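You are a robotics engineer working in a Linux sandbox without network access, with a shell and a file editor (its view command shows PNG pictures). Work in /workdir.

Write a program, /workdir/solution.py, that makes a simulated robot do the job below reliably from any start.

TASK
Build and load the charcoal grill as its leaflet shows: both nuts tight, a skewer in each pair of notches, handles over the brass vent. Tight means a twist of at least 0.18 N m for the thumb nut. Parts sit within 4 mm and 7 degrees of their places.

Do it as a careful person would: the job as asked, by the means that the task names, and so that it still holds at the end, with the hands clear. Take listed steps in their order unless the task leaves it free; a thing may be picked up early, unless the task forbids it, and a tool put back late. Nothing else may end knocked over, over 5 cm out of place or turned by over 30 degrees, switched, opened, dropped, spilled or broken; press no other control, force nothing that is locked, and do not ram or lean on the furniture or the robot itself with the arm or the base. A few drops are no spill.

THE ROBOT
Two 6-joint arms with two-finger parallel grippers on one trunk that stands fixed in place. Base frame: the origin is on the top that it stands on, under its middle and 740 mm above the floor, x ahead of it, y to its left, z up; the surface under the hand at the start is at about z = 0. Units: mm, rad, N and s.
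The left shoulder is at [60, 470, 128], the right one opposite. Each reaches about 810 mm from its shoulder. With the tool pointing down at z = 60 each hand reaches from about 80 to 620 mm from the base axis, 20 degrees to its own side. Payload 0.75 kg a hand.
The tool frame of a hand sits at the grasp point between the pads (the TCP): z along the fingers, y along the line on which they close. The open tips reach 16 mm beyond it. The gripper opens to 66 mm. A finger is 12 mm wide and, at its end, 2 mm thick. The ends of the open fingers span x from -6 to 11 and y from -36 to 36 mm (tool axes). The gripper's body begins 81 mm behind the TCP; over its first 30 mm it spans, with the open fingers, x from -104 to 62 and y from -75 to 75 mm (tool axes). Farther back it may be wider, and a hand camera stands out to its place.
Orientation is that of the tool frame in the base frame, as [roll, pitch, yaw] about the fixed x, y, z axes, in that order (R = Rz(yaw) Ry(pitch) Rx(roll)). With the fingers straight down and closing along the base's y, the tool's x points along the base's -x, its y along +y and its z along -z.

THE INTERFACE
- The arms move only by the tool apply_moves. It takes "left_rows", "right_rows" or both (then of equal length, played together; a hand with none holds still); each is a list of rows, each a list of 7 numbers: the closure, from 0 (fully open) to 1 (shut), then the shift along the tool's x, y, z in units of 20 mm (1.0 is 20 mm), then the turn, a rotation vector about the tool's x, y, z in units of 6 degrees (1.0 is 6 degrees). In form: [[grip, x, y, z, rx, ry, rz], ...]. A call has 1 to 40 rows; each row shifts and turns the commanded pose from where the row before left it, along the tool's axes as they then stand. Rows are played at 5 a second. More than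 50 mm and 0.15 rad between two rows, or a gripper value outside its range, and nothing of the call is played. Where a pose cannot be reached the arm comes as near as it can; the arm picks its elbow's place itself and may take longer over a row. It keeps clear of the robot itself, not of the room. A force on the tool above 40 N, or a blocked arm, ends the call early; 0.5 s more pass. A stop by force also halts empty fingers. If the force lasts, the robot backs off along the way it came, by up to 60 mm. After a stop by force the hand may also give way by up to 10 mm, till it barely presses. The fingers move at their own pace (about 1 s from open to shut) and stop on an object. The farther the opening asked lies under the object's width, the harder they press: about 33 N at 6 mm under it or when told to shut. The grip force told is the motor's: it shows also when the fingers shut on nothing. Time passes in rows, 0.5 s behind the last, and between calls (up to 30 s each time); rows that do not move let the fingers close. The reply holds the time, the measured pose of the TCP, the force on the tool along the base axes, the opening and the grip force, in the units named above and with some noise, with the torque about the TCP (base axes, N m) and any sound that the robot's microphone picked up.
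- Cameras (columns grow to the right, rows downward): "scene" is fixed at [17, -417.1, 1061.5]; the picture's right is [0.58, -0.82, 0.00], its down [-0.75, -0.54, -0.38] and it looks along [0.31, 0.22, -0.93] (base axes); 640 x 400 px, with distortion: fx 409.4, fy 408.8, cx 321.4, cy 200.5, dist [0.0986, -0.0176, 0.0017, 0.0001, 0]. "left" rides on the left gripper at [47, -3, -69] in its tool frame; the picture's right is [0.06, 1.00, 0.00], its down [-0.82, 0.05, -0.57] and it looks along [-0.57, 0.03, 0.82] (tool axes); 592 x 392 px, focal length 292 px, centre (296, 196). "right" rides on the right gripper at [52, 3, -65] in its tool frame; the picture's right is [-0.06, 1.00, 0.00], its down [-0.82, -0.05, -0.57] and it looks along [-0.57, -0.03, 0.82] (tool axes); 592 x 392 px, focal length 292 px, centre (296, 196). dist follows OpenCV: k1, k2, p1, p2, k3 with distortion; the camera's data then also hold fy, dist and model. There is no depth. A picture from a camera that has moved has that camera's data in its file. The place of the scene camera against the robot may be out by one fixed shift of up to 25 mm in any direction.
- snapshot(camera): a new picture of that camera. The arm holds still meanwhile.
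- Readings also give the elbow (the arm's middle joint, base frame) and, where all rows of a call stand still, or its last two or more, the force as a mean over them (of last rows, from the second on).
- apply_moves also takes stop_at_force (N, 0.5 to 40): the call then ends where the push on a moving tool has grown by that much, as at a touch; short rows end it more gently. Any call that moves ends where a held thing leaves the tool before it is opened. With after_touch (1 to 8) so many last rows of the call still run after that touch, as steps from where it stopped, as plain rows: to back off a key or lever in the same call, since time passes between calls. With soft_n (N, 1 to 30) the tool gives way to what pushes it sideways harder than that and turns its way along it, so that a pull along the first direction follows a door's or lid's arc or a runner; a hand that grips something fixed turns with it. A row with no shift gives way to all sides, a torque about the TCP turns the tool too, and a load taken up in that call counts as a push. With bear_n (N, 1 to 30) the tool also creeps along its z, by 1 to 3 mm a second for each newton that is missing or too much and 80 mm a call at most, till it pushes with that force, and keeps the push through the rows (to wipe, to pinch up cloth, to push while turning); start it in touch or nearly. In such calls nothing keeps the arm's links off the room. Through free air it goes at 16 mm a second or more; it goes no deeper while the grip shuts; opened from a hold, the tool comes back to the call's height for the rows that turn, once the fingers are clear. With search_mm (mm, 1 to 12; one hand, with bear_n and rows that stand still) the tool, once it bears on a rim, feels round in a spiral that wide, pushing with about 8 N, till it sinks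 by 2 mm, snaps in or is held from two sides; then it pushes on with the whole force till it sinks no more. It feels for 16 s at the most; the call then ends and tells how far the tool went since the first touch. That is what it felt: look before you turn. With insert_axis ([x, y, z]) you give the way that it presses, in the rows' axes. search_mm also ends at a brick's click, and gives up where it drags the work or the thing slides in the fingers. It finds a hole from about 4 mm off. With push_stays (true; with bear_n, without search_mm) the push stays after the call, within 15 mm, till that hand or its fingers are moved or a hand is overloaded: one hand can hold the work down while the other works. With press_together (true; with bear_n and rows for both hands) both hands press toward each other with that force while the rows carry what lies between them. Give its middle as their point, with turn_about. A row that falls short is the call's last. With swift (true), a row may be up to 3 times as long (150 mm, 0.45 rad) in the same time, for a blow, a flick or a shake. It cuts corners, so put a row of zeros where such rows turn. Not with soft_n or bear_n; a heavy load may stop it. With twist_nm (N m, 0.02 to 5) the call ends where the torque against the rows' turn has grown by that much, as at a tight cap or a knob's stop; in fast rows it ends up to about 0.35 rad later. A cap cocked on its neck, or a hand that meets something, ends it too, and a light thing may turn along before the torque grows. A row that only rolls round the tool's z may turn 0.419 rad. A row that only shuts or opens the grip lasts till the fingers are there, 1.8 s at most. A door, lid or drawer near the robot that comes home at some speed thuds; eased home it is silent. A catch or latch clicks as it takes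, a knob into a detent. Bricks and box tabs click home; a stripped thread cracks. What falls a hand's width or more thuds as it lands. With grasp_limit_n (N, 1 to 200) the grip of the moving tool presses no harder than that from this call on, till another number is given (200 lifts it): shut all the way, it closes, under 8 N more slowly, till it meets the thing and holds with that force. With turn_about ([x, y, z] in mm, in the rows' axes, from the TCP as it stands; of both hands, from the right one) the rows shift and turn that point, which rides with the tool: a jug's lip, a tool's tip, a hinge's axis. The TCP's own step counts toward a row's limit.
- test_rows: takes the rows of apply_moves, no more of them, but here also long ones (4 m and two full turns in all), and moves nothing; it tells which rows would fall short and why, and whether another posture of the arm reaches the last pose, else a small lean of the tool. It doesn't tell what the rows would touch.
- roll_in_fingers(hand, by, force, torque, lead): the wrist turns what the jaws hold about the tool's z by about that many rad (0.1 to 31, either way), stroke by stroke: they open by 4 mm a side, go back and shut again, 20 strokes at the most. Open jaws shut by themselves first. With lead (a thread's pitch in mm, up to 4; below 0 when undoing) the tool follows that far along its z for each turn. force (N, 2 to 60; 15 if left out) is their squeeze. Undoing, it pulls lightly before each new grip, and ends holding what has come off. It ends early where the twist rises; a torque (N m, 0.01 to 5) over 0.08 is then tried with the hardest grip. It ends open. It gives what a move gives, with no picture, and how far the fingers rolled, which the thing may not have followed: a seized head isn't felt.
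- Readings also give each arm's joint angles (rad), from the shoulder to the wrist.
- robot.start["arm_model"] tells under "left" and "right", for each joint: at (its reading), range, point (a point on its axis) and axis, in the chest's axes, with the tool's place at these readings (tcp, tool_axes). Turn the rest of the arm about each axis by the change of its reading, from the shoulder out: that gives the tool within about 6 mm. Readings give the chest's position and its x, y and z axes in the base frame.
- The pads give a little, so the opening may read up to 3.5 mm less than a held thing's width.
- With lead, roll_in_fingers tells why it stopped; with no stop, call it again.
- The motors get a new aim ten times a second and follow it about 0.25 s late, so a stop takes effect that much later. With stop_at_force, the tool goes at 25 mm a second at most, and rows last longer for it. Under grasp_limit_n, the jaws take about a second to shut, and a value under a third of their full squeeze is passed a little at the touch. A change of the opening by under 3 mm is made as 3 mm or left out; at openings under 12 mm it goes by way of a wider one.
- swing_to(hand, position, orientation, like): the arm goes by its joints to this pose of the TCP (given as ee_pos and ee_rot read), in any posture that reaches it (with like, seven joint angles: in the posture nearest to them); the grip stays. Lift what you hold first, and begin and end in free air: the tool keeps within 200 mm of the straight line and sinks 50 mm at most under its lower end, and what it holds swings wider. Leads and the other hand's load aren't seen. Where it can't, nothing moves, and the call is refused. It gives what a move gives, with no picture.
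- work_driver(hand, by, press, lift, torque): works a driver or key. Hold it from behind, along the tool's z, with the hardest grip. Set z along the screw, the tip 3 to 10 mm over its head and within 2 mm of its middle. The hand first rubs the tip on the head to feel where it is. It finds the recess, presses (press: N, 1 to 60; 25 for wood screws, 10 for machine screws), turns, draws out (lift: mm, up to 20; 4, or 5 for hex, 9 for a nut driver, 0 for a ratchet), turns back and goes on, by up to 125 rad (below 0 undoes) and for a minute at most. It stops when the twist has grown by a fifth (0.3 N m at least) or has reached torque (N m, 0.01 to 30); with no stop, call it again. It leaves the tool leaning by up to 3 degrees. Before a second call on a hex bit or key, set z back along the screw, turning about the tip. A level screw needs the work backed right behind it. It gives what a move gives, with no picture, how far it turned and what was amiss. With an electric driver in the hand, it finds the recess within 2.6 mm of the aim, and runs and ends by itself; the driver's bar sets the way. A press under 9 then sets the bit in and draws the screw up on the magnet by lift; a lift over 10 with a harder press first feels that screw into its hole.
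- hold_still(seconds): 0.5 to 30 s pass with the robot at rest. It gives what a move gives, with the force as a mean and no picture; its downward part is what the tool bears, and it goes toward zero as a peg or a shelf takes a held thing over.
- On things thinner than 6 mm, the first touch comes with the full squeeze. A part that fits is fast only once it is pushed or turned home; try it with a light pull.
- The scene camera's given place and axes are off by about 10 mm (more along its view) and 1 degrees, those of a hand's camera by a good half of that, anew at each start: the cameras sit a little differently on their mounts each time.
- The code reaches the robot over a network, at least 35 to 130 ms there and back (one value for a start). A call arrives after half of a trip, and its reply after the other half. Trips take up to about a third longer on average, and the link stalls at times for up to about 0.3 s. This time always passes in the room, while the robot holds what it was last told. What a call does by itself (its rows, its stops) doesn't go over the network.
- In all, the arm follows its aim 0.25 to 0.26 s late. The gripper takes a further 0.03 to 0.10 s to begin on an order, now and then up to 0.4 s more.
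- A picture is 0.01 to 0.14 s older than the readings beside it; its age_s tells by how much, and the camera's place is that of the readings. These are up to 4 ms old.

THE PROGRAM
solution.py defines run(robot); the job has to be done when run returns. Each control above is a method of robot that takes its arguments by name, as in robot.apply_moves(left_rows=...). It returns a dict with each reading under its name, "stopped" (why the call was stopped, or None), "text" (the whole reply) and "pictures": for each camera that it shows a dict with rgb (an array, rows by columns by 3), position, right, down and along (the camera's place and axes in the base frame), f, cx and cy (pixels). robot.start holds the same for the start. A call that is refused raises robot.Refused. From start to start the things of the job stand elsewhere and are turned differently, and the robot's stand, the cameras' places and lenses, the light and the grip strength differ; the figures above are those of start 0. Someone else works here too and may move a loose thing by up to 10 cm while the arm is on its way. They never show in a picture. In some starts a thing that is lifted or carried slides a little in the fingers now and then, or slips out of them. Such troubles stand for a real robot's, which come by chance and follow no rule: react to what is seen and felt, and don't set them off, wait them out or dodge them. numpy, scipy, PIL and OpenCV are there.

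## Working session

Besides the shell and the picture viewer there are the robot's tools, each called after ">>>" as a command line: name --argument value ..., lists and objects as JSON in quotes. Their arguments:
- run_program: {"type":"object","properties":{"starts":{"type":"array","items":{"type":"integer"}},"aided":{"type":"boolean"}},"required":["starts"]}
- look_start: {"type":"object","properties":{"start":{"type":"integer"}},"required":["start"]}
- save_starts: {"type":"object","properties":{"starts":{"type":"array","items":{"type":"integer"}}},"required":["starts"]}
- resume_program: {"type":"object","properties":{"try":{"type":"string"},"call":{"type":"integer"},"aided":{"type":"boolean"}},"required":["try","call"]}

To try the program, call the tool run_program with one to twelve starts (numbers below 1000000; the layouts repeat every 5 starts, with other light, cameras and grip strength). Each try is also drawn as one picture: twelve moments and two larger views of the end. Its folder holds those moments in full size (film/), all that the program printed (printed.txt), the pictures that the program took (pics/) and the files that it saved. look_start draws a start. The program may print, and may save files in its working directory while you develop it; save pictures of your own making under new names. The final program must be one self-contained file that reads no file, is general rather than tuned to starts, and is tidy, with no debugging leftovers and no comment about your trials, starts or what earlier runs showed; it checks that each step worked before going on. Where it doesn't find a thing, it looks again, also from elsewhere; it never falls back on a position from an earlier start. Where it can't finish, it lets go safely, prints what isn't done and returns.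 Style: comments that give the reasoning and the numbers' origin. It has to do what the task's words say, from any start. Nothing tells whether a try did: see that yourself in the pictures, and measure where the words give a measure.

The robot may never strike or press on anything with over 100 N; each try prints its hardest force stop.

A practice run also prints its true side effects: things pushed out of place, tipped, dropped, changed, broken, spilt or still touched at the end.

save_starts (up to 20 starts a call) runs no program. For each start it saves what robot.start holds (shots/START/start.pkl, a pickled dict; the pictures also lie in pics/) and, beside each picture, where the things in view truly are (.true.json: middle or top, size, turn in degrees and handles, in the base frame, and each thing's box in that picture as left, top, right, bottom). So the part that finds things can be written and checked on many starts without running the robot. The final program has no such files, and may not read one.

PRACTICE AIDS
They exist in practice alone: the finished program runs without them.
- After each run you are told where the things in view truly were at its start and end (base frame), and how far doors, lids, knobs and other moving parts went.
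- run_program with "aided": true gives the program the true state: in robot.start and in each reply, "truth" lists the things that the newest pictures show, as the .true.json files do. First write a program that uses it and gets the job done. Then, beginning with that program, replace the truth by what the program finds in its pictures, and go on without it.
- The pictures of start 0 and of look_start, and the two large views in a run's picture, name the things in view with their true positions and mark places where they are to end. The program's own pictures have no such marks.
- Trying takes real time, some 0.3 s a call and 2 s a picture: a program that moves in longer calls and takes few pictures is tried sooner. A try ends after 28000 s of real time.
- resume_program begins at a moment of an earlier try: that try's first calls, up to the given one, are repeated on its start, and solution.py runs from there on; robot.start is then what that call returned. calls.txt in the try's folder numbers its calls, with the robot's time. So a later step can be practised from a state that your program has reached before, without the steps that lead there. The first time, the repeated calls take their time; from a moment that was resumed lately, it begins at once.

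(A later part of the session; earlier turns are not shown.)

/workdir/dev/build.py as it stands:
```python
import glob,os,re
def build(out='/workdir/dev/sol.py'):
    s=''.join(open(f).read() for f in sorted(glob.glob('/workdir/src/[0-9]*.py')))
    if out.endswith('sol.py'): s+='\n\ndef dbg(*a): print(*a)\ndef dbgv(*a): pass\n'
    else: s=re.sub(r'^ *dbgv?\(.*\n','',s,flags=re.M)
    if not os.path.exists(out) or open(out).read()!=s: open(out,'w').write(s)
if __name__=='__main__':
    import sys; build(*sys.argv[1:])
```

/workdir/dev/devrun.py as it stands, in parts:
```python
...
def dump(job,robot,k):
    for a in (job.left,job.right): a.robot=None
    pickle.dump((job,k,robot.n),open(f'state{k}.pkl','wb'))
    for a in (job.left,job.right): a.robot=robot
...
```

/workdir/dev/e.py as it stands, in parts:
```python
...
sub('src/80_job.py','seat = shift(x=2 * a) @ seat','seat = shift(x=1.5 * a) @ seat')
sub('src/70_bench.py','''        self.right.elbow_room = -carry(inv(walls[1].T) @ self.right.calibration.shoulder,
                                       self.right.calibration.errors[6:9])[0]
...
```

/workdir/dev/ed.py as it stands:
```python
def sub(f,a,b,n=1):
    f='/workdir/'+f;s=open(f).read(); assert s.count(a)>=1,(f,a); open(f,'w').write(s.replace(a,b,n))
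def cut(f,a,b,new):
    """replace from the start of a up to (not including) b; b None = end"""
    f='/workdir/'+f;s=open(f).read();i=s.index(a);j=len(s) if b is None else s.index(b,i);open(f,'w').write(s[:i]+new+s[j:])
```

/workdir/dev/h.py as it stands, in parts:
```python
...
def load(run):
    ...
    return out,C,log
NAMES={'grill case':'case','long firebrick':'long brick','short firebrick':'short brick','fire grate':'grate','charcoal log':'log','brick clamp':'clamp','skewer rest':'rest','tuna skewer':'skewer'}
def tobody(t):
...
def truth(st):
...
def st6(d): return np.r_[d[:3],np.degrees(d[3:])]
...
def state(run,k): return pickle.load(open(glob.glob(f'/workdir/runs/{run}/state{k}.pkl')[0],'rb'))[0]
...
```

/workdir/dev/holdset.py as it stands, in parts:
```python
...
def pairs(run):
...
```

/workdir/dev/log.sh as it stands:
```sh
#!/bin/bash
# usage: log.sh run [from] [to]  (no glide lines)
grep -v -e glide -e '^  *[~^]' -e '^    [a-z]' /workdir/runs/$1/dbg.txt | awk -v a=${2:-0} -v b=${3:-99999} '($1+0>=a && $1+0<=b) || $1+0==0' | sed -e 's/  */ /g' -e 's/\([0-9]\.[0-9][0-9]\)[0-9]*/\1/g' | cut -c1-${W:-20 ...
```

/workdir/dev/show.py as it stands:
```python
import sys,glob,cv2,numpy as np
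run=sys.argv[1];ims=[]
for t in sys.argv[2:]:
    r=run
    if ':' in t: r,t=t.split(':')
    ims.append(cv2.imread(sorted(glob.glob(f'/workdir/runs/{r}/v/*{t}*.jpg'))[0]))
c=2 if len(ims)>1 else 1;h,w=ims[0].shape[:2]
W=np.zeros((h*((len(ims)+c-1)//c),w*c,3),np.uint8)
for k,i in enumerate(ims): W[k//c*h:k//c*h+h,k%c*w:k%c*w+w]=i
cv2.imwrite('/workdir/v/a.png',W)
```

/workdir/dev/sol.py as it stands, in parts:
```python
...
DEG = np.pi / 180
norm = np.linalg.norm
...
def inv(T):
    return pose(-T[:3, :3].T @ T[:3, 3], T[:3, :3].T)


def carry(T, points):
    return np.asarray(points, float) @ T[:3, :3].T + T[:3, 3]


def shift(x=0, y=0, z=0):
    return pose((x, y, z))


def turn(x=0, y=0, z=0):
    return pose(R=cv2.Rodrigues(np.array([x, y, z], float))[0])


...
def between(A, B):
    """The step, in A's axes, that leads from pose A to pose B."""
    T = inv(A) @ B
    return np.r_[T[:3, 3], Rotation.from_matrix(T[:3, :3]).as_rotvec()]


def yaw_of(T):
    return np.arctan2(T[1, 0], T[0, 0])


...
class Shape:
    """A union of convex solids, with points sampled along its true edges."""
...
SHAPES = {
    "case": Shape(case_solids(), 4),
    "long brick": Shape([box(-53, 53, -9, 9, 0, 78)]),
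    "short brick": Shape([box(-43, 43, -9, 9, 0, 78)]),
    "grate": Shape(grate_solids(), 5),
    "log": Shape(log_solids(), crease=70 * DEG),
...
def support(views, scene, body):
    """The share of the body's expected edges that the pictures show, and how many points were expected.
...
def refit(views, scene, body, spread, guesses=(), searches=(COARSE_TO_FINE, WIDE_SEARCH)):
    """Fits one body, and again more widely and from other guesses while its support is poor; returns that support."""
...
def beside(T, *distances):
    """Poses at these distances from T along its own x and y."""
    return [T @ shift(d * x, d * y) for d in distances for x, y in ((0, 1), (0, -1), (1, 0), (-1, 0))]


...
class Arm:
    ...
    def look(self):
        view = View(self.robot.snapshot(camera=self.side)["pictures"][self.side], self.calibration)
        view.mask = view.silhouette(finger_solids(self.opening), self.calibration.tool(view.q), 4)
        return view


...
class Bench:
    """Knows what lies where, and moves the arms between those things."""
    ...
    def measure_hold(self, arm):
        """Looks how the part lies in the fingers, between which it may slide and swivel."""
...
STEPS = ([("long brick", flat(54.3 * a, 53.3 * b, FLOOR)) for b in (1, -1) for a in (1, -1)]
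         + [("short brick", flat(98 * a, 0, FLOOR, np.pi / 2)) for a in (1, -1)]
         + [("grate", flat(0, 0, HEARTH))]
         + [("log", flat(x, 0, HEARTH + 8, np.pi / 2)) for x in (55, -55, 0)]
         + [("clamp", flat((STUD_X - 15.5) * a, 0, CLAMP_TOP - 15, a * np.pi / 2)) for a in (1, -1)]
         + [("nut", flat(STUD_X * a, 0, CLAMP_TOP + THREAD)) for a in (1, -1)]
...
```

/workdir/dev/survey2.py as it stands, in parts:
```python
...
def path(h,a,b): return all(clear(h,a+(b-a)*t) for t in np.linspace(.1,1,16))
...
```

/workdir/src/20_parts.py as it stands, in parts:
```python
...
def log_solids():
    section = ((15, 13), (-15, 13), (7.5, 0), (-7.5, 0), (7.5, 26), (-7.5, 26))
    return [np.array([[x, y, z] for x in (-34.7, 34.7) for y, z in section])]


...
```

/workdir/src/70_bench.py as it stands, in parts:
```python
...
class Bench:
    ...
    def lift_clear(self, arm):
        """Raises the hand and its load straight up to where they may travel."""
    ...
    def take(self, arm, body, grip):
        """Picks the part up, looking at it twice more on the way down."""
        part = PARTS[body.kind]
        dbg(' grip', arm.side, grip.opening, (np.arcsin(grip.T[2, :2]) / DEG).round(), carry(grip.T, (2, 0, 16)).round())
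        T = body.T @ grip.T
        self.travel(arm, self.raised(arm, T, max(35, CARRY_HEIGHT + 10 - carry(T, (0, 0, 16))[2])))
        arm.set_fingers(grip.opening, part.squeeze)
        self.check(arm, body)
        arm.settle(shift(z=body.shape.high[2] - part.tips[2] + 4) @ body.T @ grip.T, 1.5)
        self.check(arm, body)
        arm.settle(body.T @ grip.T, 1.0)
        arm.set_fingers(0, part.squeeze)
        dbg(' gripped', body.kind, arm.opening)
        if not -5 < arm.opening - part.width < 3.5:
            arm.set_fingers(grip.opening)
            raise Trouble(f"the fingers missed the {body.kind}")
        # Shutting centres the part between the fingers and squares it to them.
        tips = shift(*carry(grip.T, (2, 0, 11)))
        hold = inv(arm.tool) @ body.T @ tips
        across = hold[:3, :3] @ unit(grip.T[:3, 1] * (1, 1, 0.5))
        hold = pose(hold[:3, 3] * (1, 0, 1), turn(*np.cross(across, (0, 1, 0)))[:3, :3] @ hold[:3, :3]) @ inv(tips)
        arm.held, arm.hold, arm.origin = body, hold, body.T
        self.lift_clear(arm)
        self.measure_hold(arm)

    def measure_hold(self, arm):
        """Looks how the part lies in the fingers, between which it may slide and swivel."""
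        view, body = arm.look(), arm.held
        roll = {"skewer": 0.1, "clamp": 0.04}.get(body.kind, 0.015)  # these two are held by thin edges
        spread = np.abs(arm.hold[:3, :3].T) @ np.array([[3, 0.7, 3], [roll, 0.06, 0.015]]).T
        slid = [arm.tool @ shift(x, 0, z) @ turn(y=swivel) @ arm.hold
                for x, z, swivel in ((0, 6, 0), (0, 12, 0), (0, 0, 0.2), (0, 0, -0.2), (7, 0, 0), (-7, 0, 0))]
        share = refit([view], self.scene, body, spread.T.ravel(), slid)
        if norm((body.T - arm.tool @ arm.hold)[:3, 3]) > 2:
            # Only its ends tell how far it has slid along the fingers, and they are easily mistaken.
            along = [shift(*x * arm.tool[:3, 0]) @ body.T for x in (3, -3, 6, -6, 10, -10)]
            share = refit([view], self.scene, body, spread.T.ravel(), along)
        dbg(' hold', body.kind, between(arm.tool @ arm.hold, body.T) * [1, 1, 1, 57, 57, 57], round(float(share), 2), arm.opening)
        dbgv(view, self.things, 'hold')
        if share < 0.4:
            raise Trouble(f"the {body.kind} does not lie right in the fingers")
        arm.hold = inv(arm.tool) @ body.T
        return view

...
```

View /workdir/v/a.png

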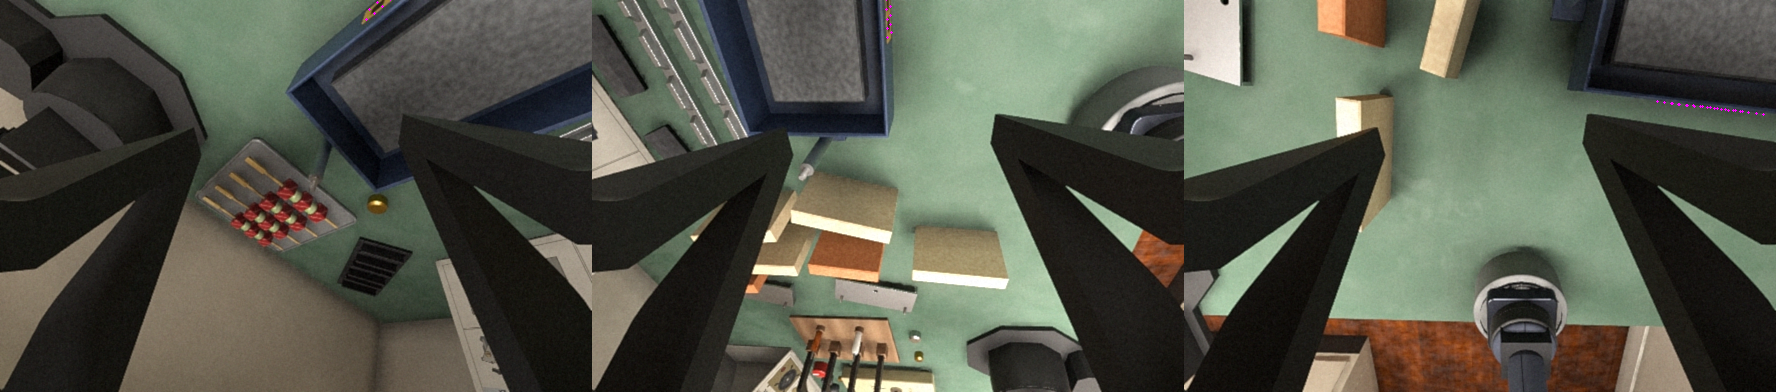

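```bash
cd /workdir && W=130 dev/log.sh 049_start42 368 412 | grep -v -e ' check' | head -24; echo; W=130 dev/log.sh 049_start42 575 620 | grep -v -e ' check' | head -22; echo;  W=130 dev/log.sh 049_start36 435 470 | grep -v -e ' check' | head -20
```

```text
369 lowered 0 0 -1.03 [ 0.3 0.1 -1. -0. -0. 0. ] 37.6
370 hold grate [-0.4 -0.2 0. -0.5 0.1 -0.1] 0.61 37.6
378 grill [-0.4 -0.1 -0. -0. -0. -0. ] 0.84
378 placed grate [ 0.2 0.3 -1.7 -0.7 0.3 -0.3] 0.80
378 == STEP 7 log t 828.9 real 1177 cpu 67
378 grip right 50 [-0. 0.] [0. 0. 8.]
390 gripped log 28.4
392 hold log [-0.7 0.3 0.4 0.1 -1.5 -0.1] 0.74 28.4
395 hold log [-2.1 -0.9 3.6 0.3 4.8 0.5] 0.91 28.4
395 sight [-0. 1. -0. 0. 0. -0.5] (0.59, 82)
397 hold log [-1.6 -0. 2.3 -0. 4.3 0.4] 0.71 28.4
398 led in [ 0.5 -0.1 48.6 0. -0. -0. ]
402 lowered 0 0 8.42 [ 1.1 0.6 8.4 0. -0. 0. ] 28.4
406 lowered -0.7 0.6 8.30 [-0.2 1.3 8.3 0. -0. 0. ] 28.4
410 lowered 0.1 -1.1 8.41 [ 1.5 0.5 8.4 0. -0. 0. ] 28.4

578 lowered 0 0 6.44 [-0.9 -0.9 6.4 -0. -0. -0. ] 28.7
579 hold log [ 1.8 0.2 3.5 0.4 0.9 -0.1] 0.77 28.7
585 lowered -0.7 0.6 9.95 [-0.5 0.8 10. -0. -0. -0. ] 28.7
591 lowered 0.1 -1.1 10.20 [-0.8 -2.2 10.2 -0. -0. -0. ] 28.7
595 lowered 0.8 1.0 10.10 [-0.2 0.5 10.1 -0. -0. -0. ] 28.7
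601 lowered -1.4 -0.3 10.02 [-1.3 -0.6 10. -0. 0. -0. ] 28.7
605 lowered 1.3 -0.9 10.11 [ 0.9 -0.7 10.1 -0. -0. -0. ] 28.7
609 lowered -0.4 1.7 10.17 [-0.8 1.6 10.2 -0. -0. -0. ] 28.7
615 lowered -0.8 -1.6 10.08 [-1.5 -2.9 10.1 -0. -0. -0. ] 28.7

440 grill [-0.1 -0.4 -0. -0. -0. -0.2] 0.85
440 placed log [ 0.5 -0.2 -0.8 -1.8 0.1 0.2] 0.79
440 == STEP 9 log t 930.2 real 1363 cpu 84
440 grip right 40 [25. 0.] [0. 0. 8.]
451 gripped log 28.3
453 hold log [-0.7 -0.2 -0.1 -0.1 -0.4 0.1] 0.94 28.3
457 hold log [ 0.7 0.9 0.5 -0.4 -0.5 -0. ] 0.94 28.3
457 sight [-0.1 -0.3 -0. -0. -0. -0.2] (0.47, 190)
459 hold log [ 0.1 -0.8 -0.4 0.2 0.2 -0.1] 0.78 28.3
463 led in [-0.7 0.4 48.6 0. 0. 0. ]
467 lowered 0 0 8.50 [ 2. 2.3 8.5 0. -0. 0. ] 28.3
```

```bash
cd /workdir && for a in "35 800 816" "40 776 789" "41 572 584"; do set -- $a; echo; awk -v a=$2 -v b=$3 '$1+0>=a && $1+0<=b' runs/049_start$1/dbg.txt | grep -v ' check' | sed -e 's/  */ /g' | cut -c1-150; done
```

```text
801 grill [ 0.6 0.1 -0. 0. 0. -0.3] 0.8184935828105847
801 clamp [-0.7 0.6 -0. -0. 0. -0.7]
801 == STEP 14 rest t 1712.2 real 2515 cpu 106
801 grip right 22 [-15. 17.] [-76. 0. 7.]
806 glide [-0.2 -0.7 0.5] [-0.1 0.2 0. ] [ 0.5 0.5 1.4 3. -4.8 -2.2] [ 1. 1. 1. 1. -1. -1.]
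808 glide [-0.2 -1.2 -0.3] [-0.2 0.4 0.1] [ 0.3 -1.7 2. 6.8 -4.8 -5.2] [ 0. 1. 1. 1. -1. -1.]
809 glide [-0.9 -0. -0.7] [ 0. -0.1 -0.1] [-0. 1.5 -5.6 -3.1 4.9 5.2] [-0. 1. 1. 1. -1. -1.]
810 gripped rest 13.3
811 glide [ 0.6 0.2 -0.6] [ 0.3 0.1 -0.1] [-2. -0.3 -0.1 3.5 5. -1.2] [ 0. -1. -1. -1. 1. 1.]
812 hold rest [-13.7 3.7 -16.5 2.8 12.7 4.1] 0.5 13.3
812 spot [200. 80.] -30
815 TRUTH differs rest [197. 75. 115.] yaw 150.0 tilt 22 20
815 hold rest [ 2.9 -0.9 -2. -1.5 0.6 -0.2] 0.49 13.3
815 TROUBLE the right arm can't reach there

779 glide [ 0.8 0.3 -0.6] [ 0.3 -0.1 -0. ] [-0.2 0.4 -1.8 -0.5 7.5 1.3] [-1. 1. 1. 1. -1. -1.]
781 glide [-1. 0.5 -0.8] [-0.1 0.1 -0.1] [-2.4 -1.4 -1.8 -0.4 1.1 0. ] [ 1. 1. 1. 1. -1. -1.]
782 glide [ 0.5 -0.4 -0.2] [ 0.1 -0. 0. ] [ 1.2 0. -0.2 0.6 1.9 0.5] [-0. 1. 1. 1. -1. -1.]
783 gripped rest 14.0
784 glide [ 1. -0.3 0. ] [ 0.3 0.3 -0. ] [-1.5 0.1 2.1 6.5 2.4 -2.8] [ 0. -1. -1. -1. 1. 1.]
785 hold rest [ 0.1 5.5 -2.4 3.1 1.8 4.5] 0.85 13.2
785 spot [200. 80.] -30
788 hold rest [ 0.1 0.7 -4.9 2.6 2.8 0.2] 0.81 13.2
788 TROUBLE the right arm can't reach there

573 glide [ 0.4 0.5 -0.1] [-0.1 -0. -0. ] [ 0.1 -2.9 4.3 0.6 -2.2 0.1] [ 0. -1. -1. 0. 1. -0.]
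579 grill [-0.5 0.1 -0. 0. -0. 0.2] 0.84375
579 placed clamp [-0.9 -0.8 0.4 -0.4 -0.1 0.1] 0.9172936259143156
579 == STEP 12 nut t 1205.3 real 1658 cpu 85
579 grip right 46 [-7. 0.] [0. 0. 3.]
583 TROUBLE the right arm can't reach there
```

```bash
cd /workdir && python dev/show.py 049_start42 0392_hold 0397_hold 0579_hold 049_start36:0459_hold && python - <<'EOF'
import sys;sys.path.insert(0,'/workdir/dev')
from h import *
def TR(run):
    f=open(f'/workdir/runs/{run}/truth.pkl','rb');L={}
    while 1:
        try:n,t=pickle.load(f);L[n]=t
        except EOFError:return L
for run,ns in (('049_start42',(392,395,397,579)),('049_start36',(453,457,459))):
    L=TR(run)
    for n in ns:
        d=pickle.load(open(glob.glob(f'/workdir/runs/{run}/v/{n:04d}_hold.pkl')[0],'rb'))
        B=[carry(T,(0,0,13)) for k,T in d['B'] if k=='log'];b=max(B,key=lambda p:p[2])
        print(n,b,[(t['centre'],t.get('tilt'),t['size']) for t in L[n] if 'log' in t['name'] and norm(t['centre']-b)<20])
EOF
```

```text
392 [ 488.34 -241.42  103.79] [([490.0, -242.0, 103.0], 0, [30.0, 70.0, 26.0])]
395 [ 260.43 -194.17  136.76] [([264.0, -194.0, 133.0], 2, [30.0, 70.0, 26.0])]
397 [ 259.78 -194.69  118.82] [([264.0, -194.0, 113.0], 3, [30.0, 70.0, 26.0])]
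579 [ 266.92 -139.05   71.44] [([271.0, -139.0, 69.0], 1, [30.0, 70.0, 26.0])]
453 [495.37   1.03 105.81] [([495.0, 6.0, 106.0], 6, [30.0, 70.0, 26.0])]
457 [ 284.74 -148.67  136.96] [([286.0, -147.0, 137.0], 1, [30.0, 70.0, 26.0])]
459 [ 285.03 -148.51  118.15] [([286.0, -146.0, 119.0], 1, [30.0, 70.0, 26.0])]
```

View /workdir/v/a.png

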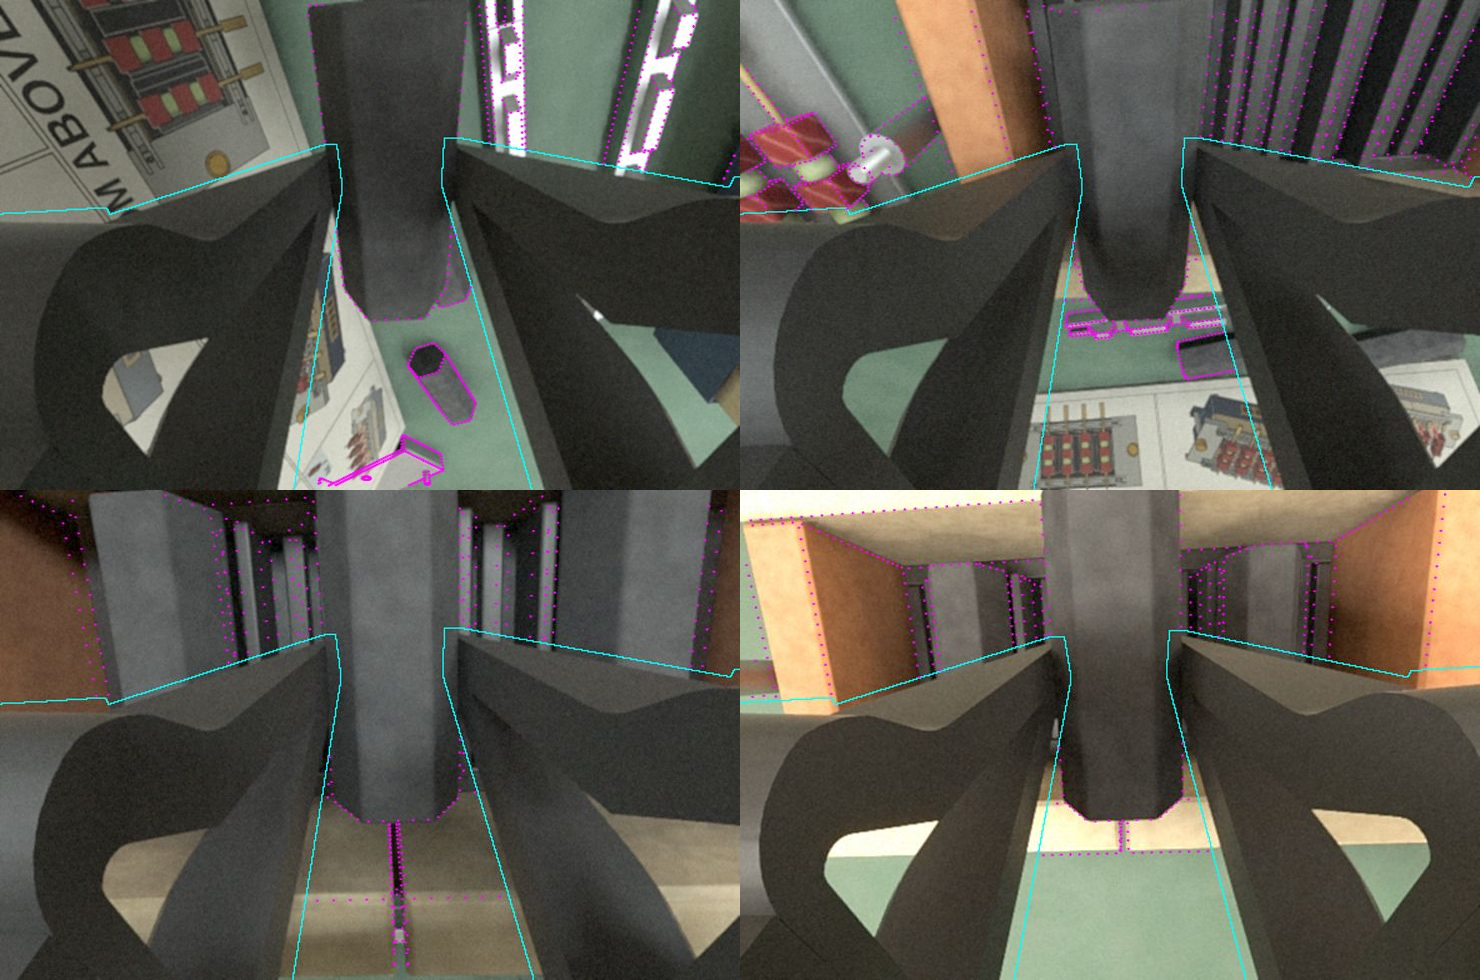

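```bash
cd /workdir && cat dev/holdset.py; sed -n 64,86p dev/h.py; ls runs/049_start42/pics | tail -2; ls runs/049_start42/pics | wc -l; cat >> dev/h.py <<'EOF'
def TR(run):
    f=open(f'/workdir/runs/{run}/truth.pkl','rb');L={}
    while 1:
        try:n,t=pickle.load(f);L[n]=t or []
        except EOFError:return L
EOF
cat > dev/fin.py <<'EOF'
"""true final errors of each part in the case's frame (aided runs): last truth seen near each place"""
import sys;sys.path.insert(0,'/workdir/dev')
from h import *
N=dict(NAMES);N['thumb nut']='nut'
for run in sys.argv[1:]:
    L=TR(run);last={}
    for n,ts in L.items():
        c=[t for t in ts if t['name']=='grill case']
        if c: case=c[0]
    j=state(run,20);C=j.case.T.copy();C[:2,3]=(C[:2,3]+case['centre'][:2])/2 if norm(C[:2,3]-case['centre'][:2])<.8 else case['centre'][:2]
    dy=(case['yaw']-yaw_of(C)/DEG+90)%180-90;C=C@turn(z=(dy-np.clip(dy,-.4,.4))*DEG)
    out=[]
    for k,(kind,place) in enumerate(STEPS):
        G=C@place@shift(*SHAPES[kind].centre)
        for n,ts in L.items():
            for t in ts:
                if N.get(t['name'])==kind and norm(t['centre']-G[:3,3])<15: last[k]=(carry(inv(G),t['centre']),t.get('tilt'))
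        if k in last: p,t=last[k];out.append(f'{kind[:3]} {p[0]:.0f},{p[1]:.0f}'+(f' t{t}' if t and t>2 and t!=11 else '')+('!' if norm(p[:2])>3 else ''))
    print(run[-2:],' | '.join(out).replace('-0','0'))
EOF
python dev/fin.py 049_start3{5,6,7,8} 049_start4{0,1,2,3}
```

```text
from h import *
import glob
def index(run):
    job=pickle.load(open(sorted(glob.glob(f'/workdir/runs/{run}/state*.pkl'))[0],'rb'))[0];P=[]
    for f in sorted(glob.glob(f'/workdir/runs/{run}/pics/*.png')):
        h=os.path.basename(f)[:-4].split('_')[1]
        if h=='scene': continue
        p=json.load(open(f[:-3]+'json'));c=getattr(job,h).calibration
        P.append((c.read_joints(View.stated_pose(p)@inv(c.mount)),f,p,c))
    return job,P
def getview(P,D,opening):
    q,f,p,c=min(P,key=lambda b:norm(b[0]-D['q']))
    if norm(q-D['q'])>1e-3: return None
    p=dict(p);p['rgb']=cv2.imread(f)[...,::-1].copy();v=View(p,c);v.mask=v.silhouette(finger_solids(opening),c.tool(v.q),4);return v
def pairs(run):
    job,P=index(run);prev=None
    L={int(l.split()[0]):l for l in open(f'/workdir/runs/{run}/dbg.txt') if '  hold ' in l}
    for f in sorted(glob.glob(f'/workdir/runs/{run}/v/*.pkl')):
        if 'hold' not in f:
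            prev=None;continue
        D=pickle.load(open(f,'rb'));l=L[D['n']];kind=l.split('hold ')[1].split(' [')[0]
        v=getview(P,D,float(l.split()[-1]))
        if v is None: continue
        B=[Body(*b) for b in D['B']];tool=v.calibration.tool(v.q)
        b=min((b for b in B if b.kind==kind),key=lambda b:norm((b.T@shift(*PARTS[kind].tips)-tool)[:3,3]))
        new=inv(tool)@b.T
        if prev is not None: yield D['n'],v,B,b,tool,prev,float(l.split()[-2])
        else: prev=new
def runviews(run,state=0,n=None):
    import glob
    job=pickle.load(open(f'/workdir/runs/{run}/state{state}.pkl','rb'))[0];V=[]
    for f in sorted(glob.glob(f'/workdir/runs/{run}/pics/*.png')):
        i,h=os.path.basename(f)[:-4].split('_')[:2]
        if h=='scene' or int(i)==0 or (n and not n(int(i))): continue
        p=json.load(open(f[:-3]+'json'));p['rgb']=cv2.imread(f)[...,::-1].copy()
        v=View(p,getattr(job,h).calibration);v.h=h;v.i=int(i);v.mask=v.silhouette(finger_solids(66),v.calibration.tool(v.q),4);V.append(v)
    return job,V
def dbgview(run,tag,opening=66,side='right'):
    """The view and bodies saved by dbgv."""
    import glob
    D=pickle.load(open(sorted(glob.glob(f'/workdir/runs/{run}/v/*{tag}*.pkl'))[0],'rb'))
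    job=pickle.load(open(sorted(glob.glob(f'/workdir/runs/{run}/state*.pkl'))[0],'rb'))[0];best=[]
    for f in glob.glob(f'/workdir/runs/{run}/pics/*.png'):
        h=os.path.basename(f)[:-4].split('_')[1]
        if h=='scene': continue
        p=json.load(open(f[:-3]+'json'));c=getattr(job,h).calibration
        best.append((norm(c.read_joints(View.stated_pose(p)@inv(c.mount))-D['q']),f,p,c))
    _,f,p,c=min(best,key=lambda b:b[0]);p['rgb']=cv2.imread(f)[...,::-1].copy()
    v=View(p,c);v.mask=v.silhouette(finger_solids(opening),c.tool(v.q),4)
    return v,[Body(*b) for b in D['B']]
import glob
998_right.json
998_right.png
548
35 lon -1,0 | lon 2,-1 | lon -1,1 | lon 0,0 | sho 1,1 | sho -1,0 | gra 0,1 | log 0,1 | log 1,0 | log -1,1 | cla 1,2 | cla 0,0 | res 1,1 | res -1,1 | ske 0,0
36 lon -1,-1 | lon 1,0 | lon -1,-1 | lon -1,0 | sho -1,1 | sho 0,0 | gra -3,1! | log 0,5! | log 1,2 | log 0,2 | cla 0,1 | cla 0,-1 | res 1,0 | res -1,0 | ske -1,-1
37 lon 0,-1 | lon 1,0 | lon -1,0 | lon 0,1 | sho -1,1 | sho -1,0 | gra -1,0 | log 0,2 | log -1,0 | log 1,1 | cla 0,1 | cla -1,1 | res 2,0 | res 0,1 | ske 0,-1 | ske 0,-1 | ske 0,-1
38 lon -1,0 | lon -1,-2 | lon 0,0 | lon 1,-1 | sho 0,0 | sho -3,-1 | gra 0,0 | log 3,1 | log 0,0 | log 0,0 | cla 1,0 | cla 3,0! | res 2,0 | res -1,-1 | ske -3,-1 | ske -1,0
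40 lon -1,0 | lon 0,-1 | lon 0,0 | lon 1,0 | sho 0,0 | sho -2,-1 | gra -1,0 | log 0,1 | log 0,0 | log -1,0 | cla 1,1 | cla 0,0 | res 0,0 | res 1,0 | ske 0,0
41 lon 0,0 | lon 0,-1 | lon 0,0 | lon 0,-1 | sho 0,1 | sho -1,0 | gra -3,0! | log -1,3! | log 4,0! | log -1,1 | cla 0,0 | cla 0,0 | res 3,0! | res 0,0 | ske -3,-1
42 lon -2,-1 | lon 0,0 | lon -1,0 | lon 0,1 | sho -1,1 | sho 1,1 | gra -3,1! | log 0,4! | log 1,2 | log 0,2 | cla 0,2 | cla 0,1 | res -1,0 | res -1,0 | ske -1,2 | ske 1,1
43 lon -2,0 | lon 0,-1 | lon 0,0 | lon 0,-1 | sho 0,0 | sho -1,-1 | gra 0,0 | log 1,0 | log 0,1 | log 0,1 | cla 1,1 | cla 2,0 | res 0,-1 | res 2,-1 | ske -2,-1
```

```bash
cd /workdir && cat > dev/ts.py <<'EOF'
import sys;sys.path.insert(0,'/workdir/dev')
from h import *
run,name,a,b=sys.argv[1:5];L=TR(run);C=state(run,7).case.T;prev=None;out=[]
for n,ts in L.items():
    if int(a)<=n<=int(b):
        cur=sorted((*carry(inv(C),t['centre']).round(1).tolist(),t['yaw'],t.get('tilt')) for t in ts if name in t['name'] and norm(carry(inv(C),t['centre'])[:2]/(140,75))<1.1)
        if cur and cur!=prev: out.append(f'{n}:{cur}');prev=cur
print(run,' '.join(out).replace(', ',' '))
EOF
python dev/ts.py 049_start36 grate 340 1100; python dev/ts.py 049_start41 grate 350 1100;python dev/ts.py 049_start42 grate 360 1300; python dev/ts.py 049_start36 case 340 1100;  W=110 dev/log.sh 049_start41 355 473 | grep -v -e ' check' -e grill -e gripped -e sight
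```

```text
049_start36 345:[(-2.5 1.9 50.0 -79.0 1)] 348:[(-2.5 1.9 49.0 -79.0 0)] 587:[(-4.2 3.3 49.0 -78.0 0)] 747:[(-4.4 2.3 49.0 -78.0 0)] 806:[(-4.2 3.3 49.0 -78.0 0)] 828:[(-4.4 2.3 49.0 -78.0 0)] 847:[(-4.6 1.3 49.0 -78.0 0)]
049_start41 354:[(-1.9 1.3 50.0 -78.0 1)] 357:[(-1.9 1.3 49.0 -78.0 0)] 392:[(-4.8 1.9 49.0 -78.0 0)] 751:[(-5.0 0.9 49.0 -78.0 0)]
049_start42 360:[(0.7 2.4 114.0 -98.0 1)] 370:[(-0.2 2.2 50.0 -98.0 1)] 373:[(-1.2 2.1 49.0 -98.0 0)] 479:[(-3.3 2.8 48.9 -98.0 0)]
049_start36 345:[(-2.5 1.9 53.0 -78.0 0)] 828:[(-1.7 0.7 53.0 -78.0 0)] 847:[(-1.7 0.7 53.0 -77.0 0)]
362 placed grate [ 0.1 -0.3 -1.8 0.3 0.3 0.3] 0.79
362 == STEP 7 log t 772.3 real 1143 cpu 69
362 grip right 50 [-0. 0.] [0. 0. 8.]
377 hold log [-0.1 -0.5 1.2 0.3 -0.5 0.3] 0.72 28.4
380 hold log [-0. 0.3 0.1 0.1 -0. 0. ] 0.79 28.4
382 hold log [-0.2 0.2 0.1 0. -0. 0.1] 0.77 28.4
384 led in [-0.5 -0.3 47.8 -0. 0. 0. ]
388 lowered 0 0 3.45 [-0.5 -0.4 3.5 -0. -0. 0. ] 28.4
389 hold log [ 0.4 -0.1 -0.1 0. 0.2 0.1] 0.76 28.4
397 placed log [-0.1 2.5 -0.6 -6.5 -0.9 -0.2] 0.79
397 == STEP 8 log t 843.5 real 1228 cpu 72
397 grip right 50 [-0. 0.] [0. 0. 8.]
411 hold log [ 0.7 -0.2 -0.7 0.2 -1.5 0.6] 0.63 28.4
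414 hold log [-5.1 0.4 3.6 0. -4.6 0.7] 0.68 27.8
416 hold log [ 2.1 0.3 -3.1 0.1 -0.9 0. ] 0.62 27.8
420 led in [ 1. 0.3 49. 0. -0. 0. ]
424 lowered 0 0 5.47 [ 0.4 0.5 5.5 0. -0. 0. ] 27.8
425 hold log [ 0.4 0.2 0.5 0.1 -0.5 -0.1] 0.6 27.8
433 placed log [ 3.7 0.7 -1.2 -2.7 -0.2 0.2] 0.71
437 placed log [ 3.7 0.7 -1. -0.8 -0.3 0.3] 0.76
437 == STEP 9 log t 935.2 real 1334 cpu 77
437 grip right 40 [25. 0.] [0. 0. 8.]
450 hold log [-0.6 -0.1 1.8 -0.1 0.8 0.3] 0.89 28.4
453 hold log [-0.1 0.2 -0.6 0.1 0.2 0.1] 0.95 28.4
455 hold log [-0.1 -0.2 -1.9 0.1 -0.4 -0.4] 0.97 28.4
459 led in [-0.3 -0.3 48.4 0. 0. -0. ]
464 lowered 0 0 4.30 [-0.3 -0.9 4.3 -0. -0. 0. ] 28.4
465 hold log [ 0.3 0.1 2. -0. -0.2 0.2] 0.92 28.4
473 placed log [ 0. -2.1 0.2 8.5 1.2 -0.4] 0.83
473 == STEP 10 clamp t 1008.6 real 1416 cpu 80
473 grip left 66 [-0. 0.] [0. 0. 4.]
```

```bash
cd /workdir/dev && cat > lg.py <<'EOF'
from holdset import *
runs=['049_start%d'%k for k in (35,36,37,38,40,41,42,43,44)]
if not os.path.exists('/tmp/logset.pkl'):
    S=[(r,*p) for r in runs for p in pairs(r) if p[3].kind=='log']
    for s in S:
        for b in s[3]: b.shape=None
    pickle.dump(S,open('/tmp/logset.pkl','wb'))
S=pickle.load(open('/tmp/logset.pkl','rb'));print(len(S))
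class A: pass
sol.dbg=lambda *a:0
def test(name):
    E=[];sh=[];rng=np.random.default_rng(0)
    for r,n,v,B,b,tool,prev,_ in S:
        for x in B: x.shape=SHAPES[x.kind]
        e=[]
        for d in ((0,0,0),(5,0,2),(-5,0,2)):
            a=A();a.look=lambda:v;a.held=b;a.tool=tool;a.hold=prev@shift(*d);a.opening=28;b.T=tool@a.hold
            j=A();j.scene=j.things=B
            try: Bench.measure_hold(j,a)
            except Trouble: print('trouble',r,n)
            e.append(st6(between(prev,a.hold)))
            if not any(d): sh.append(support([v],B,b)[0])
        E.append(e)
    E=np.array(E)
    print(name,'rms',np.sqrt((E**2).mean(0))[:,[0,2,4]].round(1).tolist(),'max',abs(E).max(0)[:,[0,2,4]].round(1).tolist(),'n>2.5',(abs(E[...,0])>2.5).sum(0),'support',np.percentile(sh,[0,10,50]))
if __name__=='__main__':
    test('70')
    SHAPES['log']=Shape(log_solids());test('37')
    SHAPES['log']=Shape(log_solids(),2);test('37 dense')
EOF
time python lg.py
```

```text
88
70 rms [[0.8, 0.9, 1.3], [1.6, 1.7, 2.3], [2.4, 1.8, 2.4]] max [[5.0, 3.7, 6.4], [7.9, 6.0, 10.2], [12.7, 7.0, 8.3]] n>2.5 [ 3 12 17] support [0.54 0.68 0.8 ]
trouble 049_start40 449
trouble 049_start40 449
trouble 049_start40 449
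trouble 049_start40 451
trouble 049_start40 451
trouble 049_start40 457
trouble 049_start40 457
trouble 049_start40 457
trouble 049_start41 414
trouble 049_start41 414
trouble 049_start41 425
trouble 049_start41 425
trouble 049_start41 425
trouble 049_start42 503
trouble 049_start42 503
trouble 049_start42 505
trouble 049_start42 505
trouble 049_start42 505
trouble 049_start42 512
trouble 049_start42 512
trouble 049_start42 512
trouble 049_start44 425
trouble 049_start44 431
trouble 049_start44 431
37 rms [[1.0, 1.1, 1.0], [1.9, 1.2, 1.4], [2.2, 1.3, 1.7]] max [[7.5, 7.8, 5.6], [5.0, 6.4, 5.8], [5.0, 5.1, 6.3]] n>2.5 [ 2 14 23] support [0.28 0.44 0.67]
trouble 049_start40 449
trouble 049_start40 449
trouble 049_start40 449
trouble 049_start40 451
trouble 049_start40 451
trouble 049_start40 451
trouble 049_start40 457
trouble 049_start40 457
trouble 049_start40 457
trouble 049_start41 416
trouble 049_start41 416
trouble 049_start41 425
trouble 049_start42 503
trouble 049_start42 503
trouble 049_start42 503
trouble 049_start42 505
trouble 049_start42 505
trouble 049_start42 505
trouble 049_start42 512
trouble 049_start42 512
trouble 049_start42 512
trouble 049_start44 425
37 dense rms [[0.6, 0.7, 0.8], [2.0, 1.2, 1.7], [2.2, 1.4, 1.7]] max [[5.4, 4.2, 4.3], [8.8, 5.9, 5.8], [6.5, 5.4, 5.5]] n>2.5 [ 1 14 20] support [0.26 0.4  0.64]
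real	2m36.063s
user	2m33.182s
sys	0m1.338s
```

```bash
cd /workdir/dev && cat > e2.py <<'EOF'
from ed import *
f='src/70_bench.py'
sub(f,'''        self.lift_clear(arm)
        self.measure_hold(arm)

    def measure_hold(self, arm):''','''        self.lift_clear(arm)
        self.measure_hold(arm, first=True)

    def measure_hold(self, arm, first=False):''')
sub(f,'''        view, body = arm.look(), arm.held
''','''        view, body = arm.look(), arm.held
        if body.kind == "log" and not first:
            # Over the dark grate only its end shows well. While that stays put, so has the log.
            share = refit([view], self.scene, body, np.r_[3, FIXED[1:]], beside(body.T, 6)[2:])
            moved, body.T = norm((body.T - arm.tool @ arm.hold)[:3, 3]), arm.tool @ arm.hold
            dbg(' end', moved, share)
            if share > 0.45 and moved < 1.5:
                return view
''')
EOF
python e2.py && sed -i "/Shape(log_solids/d" lg.py && python lg.py
```

```text
88
70 rms [[0.5, 0.4, 0.4], [1.6, 1.7, 2.3], [2.4, 1.8, 2.0]] max [[3.9, 3.7, 3.5], [7.9, 6.0, 10.2], [7.2, 7.0, 7.4]] n>2.5 [ 1 11 20] support [0.42 0.56 0.76]
```

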